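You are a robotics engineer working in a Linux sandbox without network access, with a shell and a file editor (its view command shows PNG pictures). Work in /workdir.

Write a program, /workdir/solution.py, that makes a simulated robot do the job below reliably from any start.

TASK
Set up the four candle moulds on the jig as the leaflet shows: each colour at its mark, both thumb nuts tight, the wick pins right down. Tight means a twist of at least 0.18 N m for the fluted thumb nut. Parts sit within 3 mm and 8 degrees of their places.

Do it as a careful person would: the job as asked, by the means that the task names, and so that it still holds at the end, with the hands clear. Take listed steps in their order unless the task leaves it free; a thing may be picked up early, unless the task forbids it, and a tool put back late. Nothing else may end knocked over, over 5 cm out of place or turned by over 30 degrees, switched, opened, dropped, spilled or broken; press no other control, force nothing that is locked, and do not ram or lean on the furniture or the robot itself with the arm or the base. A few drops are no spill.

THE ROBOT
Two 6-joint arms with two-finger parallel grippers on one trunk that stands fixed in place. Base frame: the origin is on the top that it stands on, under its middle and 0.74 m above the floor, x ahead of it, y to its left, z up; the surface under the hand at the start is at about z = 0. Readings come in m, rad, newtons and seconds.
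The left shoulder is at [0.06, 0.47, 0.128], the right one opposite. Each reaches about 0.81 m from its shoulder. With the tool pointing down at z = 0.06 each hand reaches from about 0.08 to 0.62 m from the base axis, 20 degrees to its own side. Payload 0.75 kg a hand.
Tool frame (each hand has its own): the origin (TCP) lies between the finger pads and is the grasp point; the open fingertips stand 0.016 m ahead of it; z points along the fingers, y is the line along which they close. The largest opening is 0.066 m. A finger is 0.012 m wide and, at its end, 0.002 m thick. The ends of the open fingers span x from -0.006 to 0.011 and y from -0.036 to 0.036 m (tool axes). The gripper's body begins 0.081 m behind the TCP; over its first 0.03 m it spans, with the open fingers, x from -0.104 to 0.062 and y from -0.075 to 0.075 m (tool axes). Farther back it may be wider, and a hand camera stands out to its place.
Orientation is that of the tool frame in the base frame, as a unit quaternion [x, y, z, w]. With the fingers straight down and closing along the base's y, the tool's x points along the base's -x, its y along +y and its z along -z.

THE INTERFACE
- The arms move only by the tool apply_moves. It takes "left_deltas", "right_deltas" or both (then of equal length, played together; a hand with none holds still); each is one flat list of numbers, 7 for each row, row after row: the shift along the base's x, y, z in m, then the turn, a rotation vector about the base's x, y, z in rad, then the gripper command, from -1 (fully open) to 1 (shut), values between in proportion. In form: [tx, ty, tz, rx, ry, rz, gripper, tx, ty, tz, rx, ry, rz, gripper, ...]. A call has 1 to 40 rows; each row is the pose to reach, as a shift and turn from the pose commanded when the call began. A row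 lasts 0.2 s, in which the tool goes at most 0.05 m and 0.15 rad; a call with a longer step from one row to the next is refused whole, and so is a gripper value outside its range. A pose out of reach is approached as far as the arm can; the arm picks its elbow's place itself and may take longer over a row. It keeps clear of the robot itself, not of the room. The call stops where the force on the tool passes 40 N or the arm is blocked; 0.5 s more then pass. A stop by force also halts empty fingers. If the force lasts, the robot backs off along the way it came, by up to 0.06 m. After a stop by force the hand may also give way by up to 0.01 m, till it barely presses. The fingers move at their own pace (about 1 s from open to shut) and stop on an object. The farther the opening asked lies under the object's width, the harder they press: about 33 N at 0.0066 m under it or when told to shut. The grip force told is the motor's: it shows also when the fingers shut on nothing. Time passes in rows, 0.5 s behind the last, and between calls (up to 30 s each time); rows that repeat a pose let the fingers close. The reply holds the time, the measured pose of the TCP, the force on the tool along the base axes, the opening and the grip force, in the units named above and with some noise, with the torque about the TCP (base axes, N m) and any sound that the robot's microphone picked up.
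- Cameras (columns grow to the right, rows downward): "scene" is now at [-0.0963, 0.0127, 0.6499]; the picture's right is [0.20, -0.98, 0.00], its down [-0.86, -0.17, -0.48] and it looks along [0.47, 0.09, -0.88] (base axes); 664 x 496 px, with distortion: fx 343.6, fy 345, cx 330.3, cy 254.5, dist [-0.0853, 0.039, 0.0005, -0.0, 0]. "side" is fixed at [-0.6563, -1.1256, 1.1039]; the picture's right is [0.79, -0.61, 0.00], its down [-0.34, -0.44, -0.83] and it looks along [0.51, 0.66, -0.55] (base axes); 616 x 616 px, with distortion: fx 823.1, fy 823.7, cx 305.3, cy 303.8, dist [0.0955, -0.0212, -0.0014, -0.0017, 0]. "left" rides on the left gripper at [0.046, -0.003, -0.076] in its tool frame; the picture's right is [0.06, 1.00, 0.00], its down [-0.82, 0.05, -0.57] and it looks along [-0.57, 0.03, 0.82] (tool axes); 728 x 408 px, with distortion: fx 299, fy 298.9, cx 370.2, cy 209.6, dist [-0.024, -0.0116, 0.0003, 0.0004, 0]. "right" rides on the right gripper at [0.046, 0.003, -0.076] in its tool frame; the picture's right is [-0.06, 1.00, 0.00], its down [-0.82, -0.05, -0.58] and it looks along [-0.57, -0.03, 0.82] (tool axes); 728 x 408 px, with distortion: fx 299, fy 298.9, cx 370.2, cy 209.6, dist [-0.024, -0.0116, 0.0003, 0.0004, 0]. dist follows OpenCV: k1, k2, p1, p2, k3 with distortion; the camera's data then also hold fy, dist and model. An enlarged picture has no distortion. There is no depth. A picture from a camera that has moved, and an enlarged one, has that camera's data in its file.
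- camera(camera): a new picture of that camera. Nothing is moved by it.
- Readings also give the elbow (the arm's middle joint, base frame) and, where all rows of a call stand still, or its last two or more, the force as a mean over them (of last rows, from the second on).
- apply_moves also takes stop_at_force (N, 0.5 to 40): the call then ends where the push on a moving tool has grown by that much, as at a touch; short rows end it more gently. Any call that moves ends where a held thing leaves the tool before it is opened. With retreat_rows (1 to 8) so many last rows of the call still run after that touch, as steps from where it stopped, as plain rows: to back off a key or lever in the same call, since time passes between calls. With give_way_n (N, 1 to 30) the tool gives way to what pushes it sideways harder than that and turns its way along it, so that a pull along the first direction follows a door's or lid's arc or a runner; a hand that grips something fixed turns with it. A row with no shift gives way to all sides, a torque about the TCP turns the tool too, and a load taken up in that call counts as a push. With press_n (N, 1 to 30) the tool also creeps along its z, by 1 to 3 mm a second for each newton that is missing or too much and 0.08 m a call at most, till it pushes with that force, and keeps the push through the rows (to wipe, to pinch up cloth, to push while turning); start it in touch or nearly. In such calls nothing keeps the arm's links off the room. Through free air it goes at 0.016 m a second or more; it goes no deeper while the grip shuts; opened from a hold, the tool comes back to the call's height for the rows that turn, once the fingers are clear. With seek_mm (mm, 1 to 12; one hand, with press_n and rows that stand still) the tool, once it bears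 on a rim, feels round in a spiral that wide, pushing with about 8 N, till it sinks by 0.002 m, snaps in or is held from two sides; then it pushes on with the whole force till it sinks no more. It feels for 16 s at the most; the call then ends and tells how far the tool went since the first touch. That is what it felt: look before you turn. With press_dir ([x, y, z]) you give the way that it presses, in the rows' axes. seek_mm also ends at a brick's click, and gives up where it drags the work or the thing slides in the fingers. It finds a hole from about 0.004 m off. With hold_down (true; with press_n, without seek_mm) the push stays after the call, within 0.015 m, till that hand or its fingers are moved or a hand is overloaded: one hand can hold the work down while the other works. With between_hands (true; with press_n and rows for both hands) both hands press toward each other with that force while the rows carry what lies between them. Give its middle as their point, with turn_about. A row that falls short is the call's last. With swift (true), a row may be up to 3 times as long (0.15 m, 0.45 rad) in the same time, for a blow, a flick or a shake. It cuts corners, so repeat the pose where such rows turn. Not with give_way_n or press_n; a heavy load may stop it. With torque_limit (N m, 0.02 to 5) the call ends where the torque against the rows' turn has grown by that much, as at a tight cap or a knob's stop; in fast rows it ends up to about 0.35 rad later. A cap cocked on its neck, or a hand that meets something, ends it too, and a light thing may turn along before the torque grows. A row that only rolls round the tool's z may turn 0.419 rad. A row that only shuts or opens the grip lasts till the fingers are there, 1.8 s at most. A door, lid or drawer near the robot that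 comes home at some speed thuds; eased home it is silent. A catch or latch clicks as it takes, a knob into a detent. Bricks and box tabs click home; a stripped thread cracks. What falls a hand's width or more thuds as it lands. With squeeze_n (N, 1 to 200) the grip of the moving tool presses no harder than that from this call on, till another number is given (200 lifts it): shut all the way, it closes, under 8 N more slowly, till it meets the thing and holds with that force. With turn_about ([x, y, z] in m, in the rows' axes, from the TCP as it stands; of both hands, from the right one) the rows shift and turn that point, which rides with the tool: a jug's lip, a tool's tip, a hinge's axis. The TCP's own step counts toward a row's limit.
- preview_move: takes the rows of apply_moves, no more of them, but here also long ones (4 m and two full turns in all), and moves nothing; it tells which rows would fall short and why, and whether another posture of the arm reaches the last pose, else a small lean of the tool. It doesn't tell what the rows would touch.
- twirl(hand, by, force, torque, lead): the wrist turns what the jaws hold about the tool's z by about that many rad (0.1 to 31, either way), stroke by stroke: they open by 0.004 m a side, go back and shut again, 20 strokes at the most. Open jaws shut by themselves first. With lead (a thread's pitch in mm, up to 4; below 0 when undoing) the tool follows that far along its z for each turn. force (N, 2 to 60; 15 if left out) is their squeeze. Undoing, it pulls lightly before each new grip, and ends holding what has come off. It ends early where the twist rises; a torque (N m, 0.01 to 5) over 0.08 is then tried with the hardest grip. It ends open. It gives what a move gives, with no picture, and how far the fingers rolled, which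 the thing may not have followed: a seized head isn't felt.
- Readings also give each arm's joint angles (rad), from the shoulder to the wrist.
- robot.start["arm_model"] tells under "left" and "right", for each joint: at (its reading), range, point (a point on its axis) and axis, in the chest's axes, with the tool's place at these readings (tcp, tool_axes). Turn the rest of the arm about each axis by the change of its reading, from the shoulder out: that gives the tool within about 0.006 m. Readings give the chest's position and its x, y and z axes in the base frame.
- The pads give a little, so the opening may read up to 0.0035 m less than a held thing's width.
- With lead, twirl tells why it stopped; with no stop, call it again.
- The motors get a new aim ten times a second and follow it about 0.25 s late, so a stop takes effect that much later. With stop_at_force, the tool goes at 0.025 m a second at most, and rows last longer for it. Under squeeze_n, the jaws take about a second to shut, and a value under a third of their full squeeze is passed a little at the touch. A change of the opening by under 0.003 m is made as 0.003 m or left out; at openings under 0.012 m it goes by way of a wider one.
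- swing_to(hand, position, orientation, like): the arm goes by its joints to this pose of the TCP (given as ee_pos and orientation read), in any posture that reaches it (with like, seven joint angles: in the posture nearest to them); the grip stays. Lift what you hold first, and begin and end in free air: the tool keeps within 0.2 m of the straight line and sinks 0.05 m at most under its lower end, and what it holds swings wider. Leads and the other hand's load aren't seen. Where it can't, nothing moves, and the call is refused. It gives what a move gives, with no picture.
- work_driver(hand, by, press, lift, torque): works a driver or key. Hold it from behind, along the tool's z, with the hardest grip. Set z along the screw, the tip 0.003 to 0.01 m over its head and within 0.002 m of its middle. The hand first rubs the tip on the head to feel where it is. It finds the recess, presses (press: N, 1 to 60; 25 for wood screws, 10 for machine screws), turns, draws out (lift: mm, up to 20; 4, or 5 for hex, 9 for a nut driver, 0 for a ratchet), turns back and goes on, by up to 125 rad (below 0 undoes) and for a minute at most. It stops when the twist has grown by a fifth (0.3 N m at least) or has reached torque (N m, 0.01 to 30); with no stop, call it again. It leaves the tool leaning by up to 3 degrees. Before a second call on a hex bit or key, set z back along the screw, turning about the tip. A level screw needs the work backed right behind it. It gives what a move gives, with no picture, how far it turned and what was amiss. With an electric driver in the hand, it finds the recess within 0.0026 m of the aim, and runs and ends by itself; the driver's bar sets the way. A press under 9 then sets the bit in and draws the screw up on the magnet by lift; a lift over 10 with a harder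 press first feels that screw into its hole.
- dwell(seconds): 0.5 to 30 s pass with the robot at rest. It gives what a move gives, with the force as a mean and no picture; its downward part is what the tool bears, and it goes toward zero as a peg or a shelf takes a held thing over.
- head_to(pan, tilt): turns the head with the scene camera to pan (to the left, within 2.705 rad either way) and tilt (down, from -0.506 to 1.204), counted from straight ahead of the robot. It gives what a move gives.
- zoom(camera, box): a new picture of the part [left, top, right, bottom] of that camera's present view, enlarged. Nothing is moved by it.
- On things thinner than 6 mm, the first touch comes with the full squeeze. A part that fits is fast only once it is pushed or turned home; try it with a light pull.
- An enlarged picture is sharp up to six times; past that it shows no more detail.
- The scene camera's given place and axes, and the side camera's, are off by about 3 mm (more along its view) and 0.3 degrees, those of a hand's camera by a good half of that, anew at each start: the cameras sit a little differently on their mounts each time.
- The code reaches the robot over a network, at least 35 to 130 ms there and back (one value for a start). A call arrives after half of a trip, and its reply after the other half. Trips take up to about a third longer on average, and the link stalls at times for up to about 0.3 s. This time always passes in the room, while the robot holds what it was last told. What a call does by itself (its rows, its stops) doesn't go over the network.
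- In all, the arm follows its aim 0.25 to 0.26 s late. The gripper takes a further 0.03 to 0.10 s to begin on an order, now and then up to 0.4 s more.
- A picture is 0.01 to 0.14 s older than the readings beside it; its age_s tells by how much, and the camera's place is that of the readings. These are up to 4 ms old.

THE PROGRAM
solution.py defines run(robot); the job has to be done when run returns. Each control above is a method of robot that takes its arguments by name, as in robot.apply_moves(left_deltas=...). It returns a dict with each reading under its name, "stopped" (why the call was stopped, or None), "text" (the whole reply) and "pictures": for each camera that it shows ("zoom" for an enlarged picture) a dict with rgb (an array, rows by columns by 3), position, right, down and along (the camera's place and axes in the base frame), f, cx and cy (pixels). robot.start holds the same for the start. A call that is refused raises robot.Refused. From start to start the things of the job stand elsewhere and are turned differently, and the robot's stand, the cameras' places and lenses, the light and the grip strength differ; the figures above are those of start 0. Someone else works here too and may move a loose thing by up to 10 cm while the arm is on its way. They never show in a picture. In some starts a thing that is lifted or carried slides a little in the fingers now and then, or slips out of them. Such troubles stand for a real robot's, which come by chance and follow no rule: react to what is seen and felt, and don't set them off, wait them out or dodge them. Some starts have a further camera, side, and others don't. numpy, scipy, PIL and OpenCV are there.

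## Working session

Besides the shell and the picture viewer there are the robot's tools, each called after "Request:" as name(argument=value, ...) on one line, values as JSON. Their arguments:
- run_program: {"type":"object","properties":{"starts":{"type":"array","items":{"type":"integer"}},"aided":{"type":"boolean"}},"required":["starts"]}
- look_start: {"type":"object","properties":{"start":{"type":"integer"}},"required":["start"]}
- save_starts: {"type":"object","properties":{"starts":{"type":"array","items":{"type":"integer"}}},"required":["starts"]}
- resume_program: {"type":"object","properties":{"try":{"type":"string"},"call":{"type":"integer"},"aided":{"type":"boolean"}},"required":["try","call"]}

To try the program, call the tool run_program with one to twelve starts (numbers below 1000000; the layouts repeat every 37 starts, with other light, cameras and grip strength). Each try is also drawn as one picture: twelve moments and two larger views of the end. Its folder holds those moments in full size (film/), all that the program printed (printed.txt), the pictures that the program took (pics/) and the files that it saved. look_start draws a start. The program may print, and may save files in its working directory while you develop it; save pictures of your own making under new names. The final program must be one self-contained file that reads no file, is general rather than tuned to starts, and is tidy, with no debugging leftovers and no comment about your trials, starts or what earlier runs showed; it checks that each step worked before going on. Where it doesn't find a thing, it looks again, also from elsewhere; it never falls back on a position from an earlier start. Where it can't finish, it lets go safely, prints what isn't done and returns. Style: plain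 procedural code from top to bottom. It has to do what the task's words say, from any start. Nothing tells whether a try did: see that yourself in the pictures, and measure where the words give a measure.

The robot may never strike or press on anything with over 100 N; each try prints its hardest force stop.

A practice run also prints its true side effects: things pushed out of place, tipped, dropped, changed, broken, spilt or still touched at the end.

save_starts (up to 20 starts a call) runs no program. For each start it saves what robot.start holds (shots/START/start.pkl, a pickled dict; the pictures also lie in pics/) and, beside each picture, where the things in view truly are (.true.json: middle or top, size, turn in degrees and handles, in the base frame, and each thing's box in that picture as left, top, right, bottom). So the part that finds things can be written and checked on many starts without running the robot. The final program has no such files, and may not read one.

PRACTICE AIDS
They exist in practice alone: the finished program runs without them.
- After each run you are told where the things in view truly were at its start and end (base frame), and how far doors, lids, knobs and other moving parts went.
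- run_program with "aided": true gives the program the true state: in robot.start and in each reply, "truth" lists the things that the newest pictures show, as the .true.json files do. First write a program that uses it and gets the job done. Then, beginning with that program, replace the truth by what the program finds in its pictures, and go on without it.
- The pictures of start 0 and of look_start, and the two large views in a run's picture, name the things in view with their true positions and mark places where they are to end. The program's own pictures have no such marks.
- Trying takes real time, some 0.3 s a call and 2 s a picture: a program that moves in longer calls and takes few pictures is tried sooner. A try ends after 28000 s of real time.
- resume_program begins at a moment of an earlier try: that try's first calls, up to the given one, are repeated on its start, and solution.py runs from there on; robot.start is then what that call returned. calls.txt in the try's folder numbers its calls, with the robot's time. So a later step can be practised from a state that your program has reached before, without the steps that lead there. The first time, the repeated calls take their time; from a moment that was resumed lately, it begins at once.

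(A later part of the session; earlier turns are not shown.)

```bash
cd /workdir; cat src/c_parts.py src/d_fit.py
```

```text
# ---------------------------------------------------------------- the kit (mm)

COLOURS = ("pink", "teal", "yellow", "purple")
SIDES = dict(zip(COLOURS, (0, 4, 6, 8)))
BORE = dict(zip(COLOURS, (18.95, 16.0, 18.0, 18.5)))
STATION_Y = dict(zip(COLOURS, (128, 38, -38, -128)))
STUD_Y = (83, -83)
PLATE_TOP, SPIGOT_TOP, STUD_TOP = 16, 34, 130
SEAT_Z = {"seal": 16, "tube": 24, "cap": 87, "bar": 101, "nut": 111, "pin": 22}
HEIGHT = {"seal": 8, "tube": 70, "cap": 23, "bar": 10, "nut": 16, "pin": 108}
REVERSIBLE = ("seal", "tube", "bar")
RACK_TOP, RACK_PITCH, PIN_FOOT = 40, 40, 4.5


def jig_model():
    model = new_model()
    add_solid(model, 4, (43.5, 168.5), 0, PLATE_TOP)
    add_rim(model, 4, (44.4, 169.4), PLATE_TOP - 0.4)
    for colour in COLOURS:
        sides, half, at = SIDES[colour], BORE[colour] - 0.5, (0, STATION_Y[colour])
        spigot = new_model()
        add_prism(spigot, sides, half, PLATE_TOP, SPIGOT_TOP - 2)
        add_solid(spigot, sides, half - 2, PLATE_TOP, SPIGOT_TOP, bore=6.4)
        add_rim(spigot, sides, half - 2, SPIGOT_TOP)
        add_rim(spigot, sides, 6.4, SPIGOT_TOP)
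        add_model(model, spigot, make_pose([0, at[1] * MM, 0], rot_z(90 * DEG)))
        add_rim(model, 4, (4, 15), PLATE_TOP + 0.2, (-38.1, at[1]))
    for y in STUD_Y:
        add_solid(model, 0, 3.8, PLATE_TOP, STUD_TOP - 1, (0, y))
        add_flanks(model, 0, 3.8, PLATE_TOP, STUD_TOP - 1.5, (0, y))
        add_rim(model, 0, 3.6, STUD_TOP - 0.6, (0, y))
        add_rim(model, 0, 3.8, PLATE_TOP, (0, y))
    return model


def part_model(kind, colour=None):
    """A part with its origin in the middle of its foot."""
    model, sides, bore = new_model(), SIDES.get(colour), BORE.get(colour)
    if kind == "seal":
        add_prism(model, sides, bore + 7.9, 0.4, 7.6, bore=bore + 0.15)
    elif kind == "tube":
        add_prism(model, sides, bore + 3.3, 0.4, 69.6, bore=bore - 0.15)
    elif kind == "cap":
        add_solid(model, sides, bore + 4.9, 6.6, 13.6, bore=bore - 4.6)
        add_flanks(model, sides, bore + 4.9, 6.6, 13.6)
        for half, z in ((bore + 4.9, 6.6), (bore + 4.9, 13.6), (bore - 4.6, 13.6)):
            add_rim(model, sides, half, z)
        add_solid(model, sides, bore - 0.6, 0.4, 6.6, bore=bore - 4.6)
        for half in (bore - 0.8, bore - 4.6):
            add_rim(model, sides, half, 0.3)
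        add_solid(model, 0, 6.2, 0, 22.4)
        add_flanks(model, 0, 6.25, 13.6, 22)
        add_rim(model, 0, 6.25, 22.5)
        add_rim(model, 0, 3.8, 22.9)
    elif kind == "bar":
        add_prism(model, 4, (57.9, 10), 0.4, 9.9)
        for x, radius in ((-45, 6.85), (0, 4.4), (45, 6.85)):
            for z in (0.4, 9.9):
                add_rim(model, 0, radius, z, (x, 0))
    elif kind == "nut":
        add_prism(model, 12, 14.4, 5.8, 15.3)
        add_rim(model, 0, 4.2, 15.6)
        add_prism(model, 0, 8.8, 0.3, 5.8)
        add_rim(model, 0, 4.2, 0.2)
    else:
        model["black"] = True
        add_prism(model, 0, 8.8, 91, 106)
        add_rim(model, 0, 6.95, 108.2)
        add_solid(model, 0, 1.95, 2.5, 91)
        add_flanks(model, 0, 1.95, 2.5, 91)
        add_solid(model, 0, 1.2, 0.2, 2.5)
        add_rim(model, 0, 1.2, 0.2)
    return model


# ---------------------------------------------------------------- pictures and model fitting

def make_view(picture, pose=None):
    """A picture with its lens and its camera's pose, which is the one read unless another is given."""
    u, _, vt = np.linalg.svd(np.c_[picture["right"], picture["down"], picture["along"]])
    read = make_pose(picture["position"], u @ vt)
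    return {"rgb": np.asarray(picture["rgb"], np.float32), "read": read, "pose": read if pose is None else pose,
            "f": np.array([picture["f"], picture.get("fy", picture["f"])]),
            "centre": np.array([picture["cx"], picture["cy"]]),
            "dist": np.array(picture.get("dist", np.zeros(5)), float), "cache": {}}


def project(view, points):
    """Pixels of points of the base frame; those behind the camera land far outside the picture."""
    local = carry(inverse(view["pose"]), points)
    xy = local[..., :2] / np.maximum(local[..., 2:], 1e-4)
    x, y = xy[..., 0], xy[..., 1]
    r2 = np.minimum(x * x + y * y, 3.0)
    k1, k2, p1, p2 = view["dist"][:4]
    s = 1 + k1 * r2 + k2 * r2 * r2
    bent = np.stack([x * s + 2 * p1 * x * y + p2 * (r2 + 2 * x * x), y * s + p1 * (r2 + 2 * y * y) + 2 * p2 * x * y], -1)
    return bent * view["f"] + view["centre"]


def onto_level(view, pixels, z):
    """Where the rays through these pixels meet the level z."""
    K = np.array([[view["f"][0], 0, view["centre"][0]], [0, view["f"][1], view["centre"][1]], [0, 0, 1]])
    xy = cv2.undistortPoints(np.array(pixels, float).reshape(-1, 1, 2), K, view["dist"])[:, 0]
    rays = np.c_[xy, np.ones(len(xy))] @ view["pose"][:3, :3].T
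    eye = view["pose"][:3, 3]
    return eye + rays * (z - eye[2]) / np.minimum(rays[:, 2:], -1e-3)


def in_frame(view, pixels, margin=3):
    size = np.array(view["rgb"].shape[1::-1])
    return ((pixels > margin) & (pixels < size - 1 - margin)).all(-1)


def span_inside(planes, points, rays):
    """The stretch of each ray (0 at its point, 1 at the eye) that lies inside a convex body."""
    rate = rays @ planes[:, :3].T
    t = (planes[:, 3] - points @ planes[:, :3].T) / np.where(np.abs(rate) < 1e-12, 1e-12, rate)
    return np.where(rate < -1e-12, t, -9).max(1), np.where(rate >= -1e-12, t, 9).min(1)


def unhidden(eye, points, bodies):
    """Which points the eye sees past the bodies, each a (model, pose)."""
    seen = np.ones(len(points), bool)
    for model, pose in bodies:
        back = inverse(pose)
        for planes, hole in model["solids"]:
            index = np.flatnonzero(seen)
            local = carry(back, points[index])
            rays = carry(back, eye) - local
            first, last = span_inside(planes, local, rays)
            first, last = np.maximum(first, 0), np.minimum(last, 1)
            blocked = last > first
            if hole is not None and blocked.any():
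                into, out = span_inside(hole, local, rays)
                blocked &= (into > first) | (out < last)
            seen[index[blocked]] = False
    return seen


def outline(model, pose, eye):
    """Points and tangents of a model's edges in the base frame, with its cylinders' outlines as the eye sees them."""
    points, tangents = [model["points"]], [model["tangents"]]
    local = carry(inverse(pose), eye)
    for x, y, r, z0, z1 in model["barrels"]:
        toward = np.arctan2(local[1] - y, local[0] - x)
        spread = np.arccos(min(1, r / max(1e-6, np.hypot(local[0] - x, local[1] - y))))
        count = max(2, int((z1 - z0) / (2.17 * MM)))
        z = z0 + (z1 - z0) * (np.arange(count) + 0.75) / (count + 0.5)
        for a in (toward - spread, toward + spread):
            points.append(np.c_[np.full(count, x + r * np.cos(a)), np.full(count, y + r * np.sin(a)), z])
            tangents.append(np.tile([0, 0, 1.0], (count, 1)))
    return carry(pose, np.vstack(points)), np.vstack(tangents) @ pose[:3, :3].T


def showing(model, pose, eye):
    """The edges that make a step in a picture: of a black thing, only those that have no more of it behind them."""
    points, tangents = outline(model, pose, eye)
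    shows = unhidden(eye, 2 * points - eye, [(model, pose)] if model["black"] else [])
    return points[shows], tangents[shows]


def edges_in_view(view, bodies, others=()):
    """The visible edge points of the bodies: in space, in pixels, and their normals in the picture."""
    eye = view["pose"][:3, 3]
    points, tangents = map(np.vstack, zip(*(showing(model, pose, eye) for model, pose in bodies)))
    index = np.flatnonzero(in_frame(view, project(view, points)))
    index = index[unhidden(eye, points[index], list(bodies) + list(others))]
    points = points[index]
    pixels = project(view, points)
    along = project(view, points + 1e-4 * tangents[index]) - pixels
    along /= length(along)[:, None] + 1e-12
    return points, pixels, np.c_[-along[:, 1], along[:, 0]]


def smoothed(view, sigma):
    if sigma not in view["cache"]:
        view["cache"][sigma] = cv2.GaussianBlur(40 * np.log(view["rgb"] + 40), (0, 0), sigma)
    return view["cache"][sigma]


def sample(image, pixels):
    return cv2.remap(image, pixels.astype(np.float32), None, cv2.INTER_LINEAR, borderMode=cv2.BORDER_REPLICATE)


def edge_peaks(view, pixels, normals, reach):
    """Across each edge point, the places (px) and the strengths of the colour steps within reach."""
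    offsets = np.arange(-np.ceil(reach) - 2, np.ceil(reach) + 2.5)
    across = pixels[:, None] + offsets[None, :, None] * normals[:, None]
    along = np.c_[normals[:, 1], -normals[:, 0]][:, None]
    profile = sum(sample(smoothed(view, 0.8), across + k * along) for k in (-2, -1, 0, 1, 2)) / 5
    step = length(profile[:, 2:] - profile[:, :-2]) / 2
    a, b, c = step[:, :-2], step[:, 1:-1], step[:, 2:]
    peak = (b >= a) & (b > c)
    place = offsets[2:-2] + np.where(peak, 0.5 * (a - c) / np.minimum(a - 2 * b + c, -1e-6), 0)
    return place, np.where(peak, b * b / (b * b + 1.2 ** 2), 0)


def pixel_rates(view, points, normals, pivot):
    """How far each edge point moves along its normal (px) for each shift of its body and turn about the pivot."""
    here = project(view, points)
    rate = np.stack([((project(view, points + 1e-5 * e) - here) * normals).sum(1) for e in np.eye(3)], 1) / 1e-5
    return np.c_[rate, np.cross(points - pivot, rate)]


def fit_edges(views, bodies, spread, others=(), pivot=None, reaches=(8, 4, 2), expected=None):
    """Moves the bodies as one until their edges lie on the pictures' edges.

    spread gives how far they may be off (shift, then turn about the pivot) from where they are, or from where the
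    motion expected puts them. Returns the motion, the share of edge points that found an edge, and the covariance.
    """
    pivot = bodies[0][1][:3, 3] if pivot is None else pivot
    prior = np.diag(1 / np.square(spread)) if np.ndim(spread) == 1 else np.linalg.inv(spread)
    anchor = make_pose(pivot) if expected is None else expected @ make_pose(pivot)
    motion, share, weight = np.eye(4), 0.0, prior
    for reach in reaches:
        moved = [(model, motion @ pose) for model, pose in bodies]
        found = [edges_in_view(view, moved, others) for view in views]
        found = [(view,) + f for view, f in zip(views, found) if len(f[0]) > 3]
        if not found:
            return motion, 0.0, np.linalg.inv(prior)
        centre = carry(motion, pivot)
        J = np.vstack([pixel_rates(view, points, normals, centre) for view, points, _, normals in found])
        peaks = [edge_peaks(view, pixels, normals, reach) for view, _, pixels, normals in found]
        place, strength = np.vstack([p[0] for p in peaks]), np.vstack([p[1] for p in peaks])
        off, x = gap(motion @ make_pose(pivot), anchor), np.zeros(6)
        for width in np.geomspace(reach / 2, max(0.6, reach / 5), 6):
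            fit = strength * np.exp(-0.5 * np.square((place - (J @ x)[:, None]) / width))
            w = fit.sum(1) / (fit.sum(1) + 0.25) / max(1.0, width) ** 2 / 4
            aim = (fit * place).sum(1) / (fit.sum(1) + 1e-9)
            weight = J.T @ (J * w[:, None]) + prior
            x = np.linalg.solve(weight, J.T @ (w * aim) - prior @ off)
        share = np.mean(((np.abs(place - (J @ x)[:, None]) < 1.2) * strength).max(1) > 0.25)
        motion = nudged(motion, x, centre)
    return motion, share, np.linalg.inv(weight)


def evidence(view, body, others=()):
    """How much of a body's edges (px) lies on clear edges of the picture, less half of what does not."""
    _, pixels, normals = edges_in_view(view, [body], others)
    if len(pixels) < 4:
        return 0.0
    stretch = np.minimum(cKDTree(pixels).query(pixels, 2)[0][:, 1], 8)
    place, strength = edge_peaks(view, pixels, normals, 2)
    return float(stretch @ (1.5 * (np.exp(-0.5 * np.square(place / 1.2)) * strength).max(1) - 0.5))


def edge_energy(view, sigma):
    """For each pixel, its colour gradient as a doubled-angle vector that saturates at clear edges."""
    if ("energy", sigma) not in view["cache"]:
        image = smoothed(view, sigma)
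        gx, gy = cv2.Sobel(image, -1, 1, 0, scale=sigma / 8), cv2.Sobel(image, -1, 0, 1, scale=sigma / 8)
        xx, yy, xy = (gx * gx).sum(2), (gy * gy).sum(2), (gx * gy).sum(2)
        view["cache"]["energy", sigma] = np.dstack([xx - yy, 2 * xy]) / (xx + yy + 2.5 ** 2)[..., None]
    return view["cache"]["energy", sigma]


def best_shift(view, pixels, normals, reach, sigma):
    """The shift in the picture (px, up to reach) that lays these edge points best on edges, and how well."""
    energy = np.pad(edge_energy(view, sigma), ((reach, reach), (reach, reach), (0, 0)))
    doubled = np.c_[normals[:, 0] ** 2 - normals[:, 1] ** 2, 2 * normals[:, 0] * normals[:, 1]].astype(np.float32)
    stride, size = max(1, int(sigma)), 2 * reach + 1
    score = np.zeros(energy[:size:stride, :size:stride, 0].shape, np.float32)
    for (u, v), d in zip(np.rint(pixels).astype(int), doubled):
        score += np.maximum(energy[v:v + size:stride, u:u + size:stride] @ d, 0)
    row, column = np.unravel_index(score.argmax(), score.shape)
    return np.array([column, row]) * stride - reach, score.max() / max(len(pixels), 20)
```

```bash
cd /workdir; cat src/e_arm.py src/f_hand.py
```

```text
# ---------------------------------------------------------------- the arms

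HANDS = ("left", "right")
SHOULDER = {"left": np.array([0.06, 0.47, 0.128]), "right": np.array([0.06, -0.47, 0.128])}
SIGNS = {"left": np.array([-1, 1, 1, -1, 1, -1]), "right": np.ones(6)}
UPPER_ARM, FOREARM, WRIST_TO_TCP, BEND = 0.30594, 0.300, 0.1997, 0.1974
LOWEST = np.array([-2.6, -1.7, 0.62, -2.6, 0.3, -2.98])
HIGHEST = np.array([2.6, 1.15, 2.72, 2.6, 2.15, 2.98])
SAG_AND_FRICTION = np.array([[0, 3.0], [-22.8, 17.6], [-5.6, 8.5], [0, 3.5], [0, 4.6], [0, 3.0]]) * 1e-3
SCATTER = np.array([2, 2.8, 4, 2, 3.3, 2.5]) * 1e-3
FULL_OPEN = 66 * MM
LOCAL_DOUBT = np.r_[[1.2 * MM] * 3, [0.25 * DEG] * 3]
ERROR_DOUBT = np.r_[[0.03] * 6, [5 * MM] * 3, [0.015] * 3, [0.7 * MM] * 3, [0.003] * 3, 0.05, 0.05, 0.1, 0.1, LOCAL_DOUBT]

cell = {}
arms = {}


class Trouble(Exception):
    """A step has gone wrong and has to be begun again."""


def attitude(heading, tilt=0.0, cant=0.0):
    """Fingers down, the hand camera looking toward the heading, the fingertips swung that way by the tilt and aside by the cant."""
    return rot_z(heading) @ rot_of([cant, 0, 0]) @ rot_y(-tilt) @ np.diag([-1.0, 1, -1])


def forward(hand, q):
    """The tool's pose at these joint angles, and its Jacobian."""
    waist = rot_z(q[0])
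    forearm = waist @ rot_y(q[1] + q[2])
    rolled = forearm @ rot_z(q[3])
    R = rolled @ rot_y(q[4]) @ rot_z(q[5])
    elbow = SHOULDER[hand] + waist @ rot_y(q[1] + BEND)[:, 2] * UPPER_ARM
    wrist = elbow + forearm[:, 2] * FOREARM
    p = wrist + R[:, 2] * WRIST_TO_TCP
    axes = np.array([[0, 0, 1.0], waist[:, 1], waist[:, 1], forearm[:, 2], rolled[:, 1], R[:, 2]])
    hinges = np.array([SHOULDER[hand], SHOULDER[hand], elbow, wrist, wrist, wrist])
    return make_pose(p, R), np.vstack([np.cross(axes, p - hinges).T, axes.T])


def backward(hand, T, roll=0.0):
    """The joint angles for a pose, with the wrist's roll nearest to the one given; out of reach the arm is straight."""
    w = T[:3, 3] - T[:3, 2] * WRIST_TO_TCP - SHOULDER[hand]
    waist = np.arctan2(w[1], w[0])
    bend = np.arccos(np.clip((w @ w - UPPER_ARM ** 2 - FOREARM ** 2) / (2 * UPPER_ARM * FOREARM), -1, 1))
    raised = np.arctan2(length(w[:2]), w[2]) - np.arctan2(FOREARM * np.sin(bend), UPPER_ARM + FOREARM * np.cos(bend))
    M = (rot_z(waist) @ rot_y(raised + bend)).T @ T[:3, :3]
    return np.array([waist, raised - BEND, bend + BEND, np.arctan2(M[1, 2], M[0, 2]), np.arccos(np.clip(M[2, 2], -1, 1)),
                     roll + wrap(np.arctan2(M[2, 1], -M[2, 0]) - roll)])


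def margin_of(q):
    return min((q - LOWEST).min(), (HIGHEST - q).min())


def about(offset):
    """Takes a shift and turn about one point to the same motion about a point that lies offset from it."""
    M = np.eye(6)
    M[:3, 3:] = np.cross(offset, np.eye(3))
    return M


def error_basis(hand, q):
    """How the true tool pose follows from joint offsets, the arm's mount, the tool's mount, sag and a local rest."""
    T, J = forward(hand, q)
    out = length((T[:3, 3] - 0.15 * T[:3, 2] - SHOULDER[hand])[:2])
    sag = np.c_[J[:, 1] * (out - 0.45), J[:, 2] * (np.sin(q[1] + q[2]) - 1), J[:, 3] * J[2, 3], J[:, 4] * J[2, 4]]
    return np.hstack([J, about(T[:3, 3] - SHOULDER[hand]), np.kron(np.eye(2), T[:3, :3]), sag, np.eye(6)])


def tool_pose(hand, q=None):
    """Where the tool truly is at these joint readings, as far as the pictures have told."""
    q, error = arms[hand]["q"] if q is None else q, arms[hand]["error"]
    return nudged(forward(hand, q + error[:6])[0], error_basis(hand, q)[:, 6:] @ error[6:])


def joints_for(hand, T, roll=0.0):
    """The joint readings at which the tool truly has this pose."""
    error = arms[hand]["error"]
    q = backward(hand, T, roll)
    for _ in range(2):
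        q = backward(hand, nudged(T, -error_basis(hand, q)[:, 6:] @ error[6:]), roll) - error[:6]
    return q


def take_readings(reply):
    for hand, arm in arms.items():
        q = np.array(reply[hand + "_joint angles"])[[0, 1, 3, 4, 5, 6]] * SIGNS[hand]
        T, J = forward(hand, q)
        read = make_pose(reply[hand + "_ee_pos"], Rotation.from_quat(reply[hand + "_orientation"]).as_matrix())
        weighed = J.T / np.square([0.1 * MM] * 3 + [0.0007] * 3)
        arm["q"] = q + np.linalg.solve(weighed @ J + np.eye(6) / 0.0006 ** 2, weighed @ gap(read, T))
        arm["width"], arm["squeeze"] = reply[hand + "_width"], reply[hand + "_grip_force"]
        arm["twist"] = -read[:3, 2] @ reply[hand + "_torque"]
    return reply


def set_up_arms(start):
    for hand in HANDS:
        arms[hand] = {"error": np.zeros(len(ERROR_DOUBT)), "doubt": np.diag(ERROR_DOUBT ** 2), "opening": FULL_OPEN,
                      "lag": np.zeros((6, 2)), "lag doubt": np.array([np.diag([0.7, 0.4]) * s * s for s in SCATTER]),
                      "holds": None, "in step": False, "knows jig": False}
    take_readings(start)
    for hand, arm in arms.items():
        arm["command"], arm["looked at"] = arm["q"].copy(), arm["q"].copy()
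        arm["eye"] = inverse(forward(hand, arm["q"])[0]) @ make_view(start["pictures"][hand])["read"]


def lag_at(hand, q):
    """For each joint, how far its command must be ahead for the weight, and for friction either way."""
    out = UPPER_ARM * np.sin(q[1] + BEND) + FOREARM * np.sin(q[1] + q[2])
    return SAG_AND_FRICTION + arms[hand]["lag"] + np.outer(np.eye(6)[1], [-0.056, 0.038]) * (out - 0.45)


def lose_command(hand):
    """After a call that ends where it likes, the command is taken to lie where the arm has come to rest."""
    arms[hand]["command"], arms[hand]["in step"] = arms[hand]["q"].copy(), False


def regain_command(hand):
    """In free air, an absolute move to about where the tool is makes its commanded pose known again."""
    arm = arms[hand]
    command = np.clip(arm["q"] + lag_at(hand, arm["q"]) @ [1, 0], LOWEST, HIGHEST)
    T, like = forward(hand, command)[0], np.insert(arm["q"] * SIGNS[hand], 2, 0)
    try:
        take_readings(cell["robot"].swing_to(hand=hand, position=T[:3, 3].tolist(), like=like.tolist(),
                                             orientation=Rotation.from_matrix(T[:3, :3]).as_quat().tolist()))
        arm["command"], arm["in step"] = command, True
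    except cell["robot"].Refused:
        pass


def send(hand, commands, turn=0.13, **options):
    """Plays joint commands, in as many rows and calls as they need; a row turns by no more than turn."""
    arm, rows, last = arms[hand], [], arms[hand]["command"]
    for command in commands:
        step = gap(forward(hand, command)[0], forward(hand, last)[0])
        count = max(length(step[:3]) / 0.044, length(step[3:]) / turn, np.abs(command - last).max() / turn)
        rows += list(np.linspace(last, command, int(count) + 2)[1:])
        last = command
    grip = float(np.clip(1 - 2 * arm["opening"] / FULL_OPEN, -1, 1))
    while rows:
        count = 40 if np.abs(np.array(rows[:40]) - arm["command"]).sum(1).max() < 2.8 else 16
        part, rows = rows[:count], rows[count:]
        start = forward(hand, arm["command"])[0]
        deltas = [float(v) for q in part for v in np.r_[gap(forward(hand, q)[0], start), grip]]
        reply = take_readings(cell["robot"].apply_moves(**{hand + "_deltas": deltas}, **options))
        arm["command"] = part[-1]
        if reply["stopped"]:
            lose_command(hand)
            raise Trouble(f"the {hand} arm was stopped: {reply['stopped']}")


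def drive(hand, path, free=True):
    """Leads the joints through these readings; each command is ahead by what weight and friction hold back.

    Moves through free air teach how much that is.
    """
    arm, commands = arms[hand], []
    last, way, run = arm["q"], np.zeros(6), np.zeros(6)
    for q in path:
        moves = np.abs(q - last) > np.where(way * (q - last) > 0, 0, 0.001)
        turned = moves & (np.sign(q - last) != way)
        run = np.where(turned, 0, run) + moves * np.abs(q - last)
        way, last = np.where(moves, np.sign(q - last), way), np.where(moves, q, last)
        commands.append(last + (lag_at(hand, last) * np.c_[np.ones(6), way]).sum(1))
    send(hand, commands)
    if free and arm["in step"]:
        for j in np.flatnonzero(run > 0.006):
            H, P = np.array([1, way[j]]), arm["lag doubt"][j] + np.diag([0.02, 0.004]) * SCATTER[j] ** 2
            gain = P @ H / (H @ P @ H + SCATTER[j] ** 2)
            arm["lag"][j] += gain * np.clip(last[j] - arm["q"][j], -3 * SCATTER[j], 3 * SCATTER[j])
            arm["lag doubt"][j] = P - np.outer(gain, H @ P)


def relax(hand):
    """Takes the push off the tool where it stands."""
    drive(hand, [arms[hand]["q"]], free=False)


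def set_fingers(hand, opening, **options):
    relax(hand)
    arms[hand]["opening"] = float(np.clip(opening, 0, FULL_OPEN))
    send(hand, [arms[hand]["command"]], **options)


def glide(hand, goal, step=0.02, free=True):
    """Moves the tool along a straight line, by about step metres a row."""
    start, path = tool_pose(hand), [arms[hand]["q"]]
    way = gap(goal, start)
    for s in np.linspace(0, 1, int(max(length(way[:3]) / step, length(way[3:]) / 0.12)) + 2)[1:]:
        path.append(joints_for(hand, nudged(start, s * way), path[-1][5]))
    if margin_of(path[-1]) < -0.06:
        raise Trouble(f"the {hand} arm does not reach that far")
    drive(hand, path[1:], free=free)


def eased(hand, T, roll=0.0):
    """The joints for a pose in passing; where the arm does not reach it, the tool leans outward until it does."""
    out = T[:3, 3] - SHOULDER[hand]
    axis = np.array([out[1], -out[0], 0]) / length(out[:2])
    for lean in np.arange(0, 60, 2) * DEG:
        q = joints_for(hand, nudged(T, np.r_[0, 0, 0, lean * axis]), roll)
        if q[2] > LOWEST[2] and q[4] < HIGHEST[4]:
            break
    return q


def along_line(hand, start, end, roll):
    """The joints along a straight way on which the tool does not turn."""
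    way = end[:3, 3] - start[:3, 3]
    return [eased(hand, shifted(start, s * way), roll) for s in np.linspace(0, 1, int(length(way) / 0.03) + 2)]


def raised(T, height):
    """The pose taken up to a height, and further if the back of a tilted hand hangs lower than its fingertips."""
    overhang = max(0.112 * T[2, 0] + 0.108 * T[2, 2], 0)
    return shifted(T, [0, 0, max(height + overhang - T[2, 3], 0)])


def roomy(T):
    """The pose moved away from tall things until the hand can turn freely."""
    tall = np.vstack([cell.get("big things", np.zeros((0, 3))), [[0.02, 0, 1], [0, 0.02, 1], [0, -0.02, 1]]])
    tall = tall[tall[:, 2] > 0.2, :2]
    for _ in range(3):
        away = T[:2, 3] - tall[length(T[:2, 3] - tall).argmin()]
        T = shifted(T, np.r_[away * max(0.145 / length(away) - 1, 0), 0])
    return T


def way_out(hand, T, roll, height):
    """The joints along the way from a pose straight up to a height, and on to where the hand can turn."""
    top = raised(T, height)
    return along_line(hand, T, top, roll) + along_line(hand, top, roomy(top), roll)[1:]


def travel(hand, goal, height):
    """Takes the tool up to a height, across, and down to the goal."""
    up = way_out(hand, tool_pose(hand), arms[hand]["q"][5], height)
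    if not arms[hand]["in step"]:
        drive(hand, up[1:])
        regain_command(hand)
        up = up[-1:] * 2
    down = way_out(hand, goal, joints_for(hand, goal)[5], height)[::-1]
    across = np.linspace(up[-1], down[0], int(np.abs(down[0] - up[-1]).max() / 0.1) + 2)[1:-1]
    across = [eased(hand, roomy(raised(tool_pose(hand, q), height)), q[5]) for q in across]
    drive(hand, up[1:] + up[-1:] + across + down[:1] + down)


def park(hand):
    """Takes the hand out to its own side, clear of the work and of the head camera's view."""
    goal = make_pose(SHOULDER[hand] + [0.21, 0, 0.172], attitude(0))
    if length(tool_pose(hand)[:3, 3] - goal[:3, 3]) > 0.04:
        travel(hand, goal, 0.2)


# ---------------------------------------------------------------- the hands and their cameras

TIP = 16 * MM


def add_hull(model, points):
    planes = np.unique(np.round(ConvexHull(np.array(points) * MM).equations, 6), axis=0)
    model["solids"].append((planes * [1, 1, 1, -1], None))
    model["corners"] += [np.array(p) * MM for p in points if p[2] < 0]


@functools.cache
def hand_model(opening):
    """The gripper in the tool frame (opening in mm): its bulk, and the edges of the fingers that its camera sees."""
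    model, half = dict(new_model(), corners=[]), opening / 2
    for s in (-1, 1):
        add_line(model, (8.2, s * (half + 2.6), 15.9), (15.6, s * (half + 17.3), -20))
        add_line(model, (8.2, s * (half + 0.1), 15.9), (-1.5, s * (half + 0.1), 15.9))
        add_line(model, (-1.5, s * (half + 0.1), 15.9), (-19, s * (half + 4.8), -35))
        add_hull(model, [(x, s * (half + y), z) for xs, ys, z in (
            ((-4, 9), (-0.4, 3), 16.5), ((-14, 17), (2, 19), -20), ((-27, 28), (4, 28), -54), ((-25, 25), (2, 28), -81))
            for x in xs for y in ys])
    for xs, ys, zs in (((-27, 23), (-76, 76), (-112, -80)), ((20, 60), (-11, 11), (-98, -79)),
                       ((-112, -58), (-23, 23), (-145, -92)), ((-60, 30), (-30, 30), (-230, -108))):
        add_hull(model, [(x, y, z) for x in xs for y in ys for z in zs])
    return model


def hand_body(hand, pose=None):
    return hand_model(round(arms[hand]["width"] / MM)), tool_pose(hand) if pose is None else pose


def snap(hand):
    """A picture of the hand's camera, placed by what is known of the arm."""
    view = make_view(cell["robot"].camera(camera=hand)["pictures"][hand])
    view["pose"] = tool_pose(hand) @ arms[hand]["eye"]
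    return view


def find_fingers(hand, views):
    """Finds how the camera sits on the hand, from where it sees the open fingers."""
    fingers, eye = dict(hand_model(66), solids=[]), arms[hand]["eye"]
    brightest = np.max([view["rgb"].max(2) for view in views], 0)
    view = dict(views[0], pose=eye, cache={}, rgb=np.repeat(np.clip(brightest, 30, 160)[..., None], 3, 2))
    motion, share, _ = fit_edges([view], [(fingers, np.eye(4))], [2 * MM] * 3 + [0.003] * 3, pivot=eye[:3, 3],
                                 reaches=(24, 16, 8, 4, 2))
    if share > 0.6:
        arms[hand]["eye"] = inverse(motion) @ eye
    return share > 0.6


def arm_doubt(hand):
    """The covariance of the tool's pose; what was learnt locally fades as the arm moves on."""
    arm = arms[hand]
    keep = np.exp(-length((arm["q"] - arm["looked at"]) * [1, 1, 1, 0.5, 0.5, 0.3]) / 0.4 - 0.02)
    scale = np.r_[np.ones(len(ERROR_DOUBT) - 6), [keep] * 6]
    arm["doubt"] = arm["doubt"] * np.outer(scale, scale) + np.diag(ERROR_DOUBT ** 2 * (1 - scale ** 2))
    arm["error"], arm["looked at"] = arm["error"] * scale, arm["q"].copy()
    B = error_basis(hand, arm["q"])
    return B @ arm["doubt"] @ B.T


def learn_pose(hand, motion, prior, cov):
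    """Takes in a fit that had to move the room by this motion: in truth the tool is off by its inverse."""
    arm, B = arms[hand], error_basis(hand, arms[hand]["q"])
    before = tool_pose(hand)
    gain = arm["doubt"] @ B.T @ np.linalg.inv(prior)
    step = gain @ gap(inverse(motion) @ before, before)
    arm["error"] = arm["error"] + step
    arm["doubt"] = arm["doubt"] - gain @ (prior - cov) @ gain.T
    arm["error"][-6:] += gap(nudged(before, B @ step), tool_pose(hand))


def turned_onto(view, bodies, others, reach, rolls):
    """The motion about the camera that lays the bodies' edges best on the picture's, by search."""
    eye, axes, best = view["pose"][:3, 3], view["pose"][:3, :3], (-1, np.eye(4))
    for roll in rolls:
        motion = nudged(np.eye(4), np.r_[0, 0, 0, roll * axes[:, 2]], eye)
        _, pixels, normals = edges_in_view(view, [(model, motion @ pose) for model, pose in bodies], others)
        if len(pixels) > 20:
            shift, score = best_shift(view, pixels, normals, reach, 2.0)
            a, b = (axes @ np.r_[(pixels.mean(0) + s - view["centre"]) / view["f"], 1] for s in (0, shift))
            if score > best[0]:
                best = score, nudged(motion, np.r_[0, 0, 0, np.cross(a / length(a), b / length(b))], eye)
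    return best[1]


def take_bearings(hand, view, bodies, others):
    """Corrects what is known of the arm from things of known place in its picture; tells how well they fitted."""
    prior, tool = arm_doubt(hand), tool_pose(hand)
    view["pose"] = tool @ arms[hand]["eye"]
    others = others + [hand_body(hand)]
    rough = np.sqrt(np.trace(prior[3:, 3:])) > 1.5 * DEG
    best = (0, None, None)
    for reach in (44,) if rough else (0, 20):
        guess = turned_onto(view, bodies, others, reach, np.arange(-6, 7, 2) * DEG * rough if rough else [0]) if reach else np.eye(4)
        motion, share, cov = fit_edges([view], [(model, guess @ pose) for model, pose in bodies], prior, others, tool[:3, 3],
                                       (16, 12, 8, 6, 4, 2, 2) if rough else (8, 6, 4, 2, 2), inverse(guess))
        best = max(best, (share, motion @ guess, cov), key=lambda fit: fit[0])
        if share > 0.6:
            break
    if best[0] > 0.45:
        learn_pose(hand, best[1], prior, best[2])
        view["pose"] = tool_pose(hand) @ arms[hand]["eye"]
    return best[0]
```

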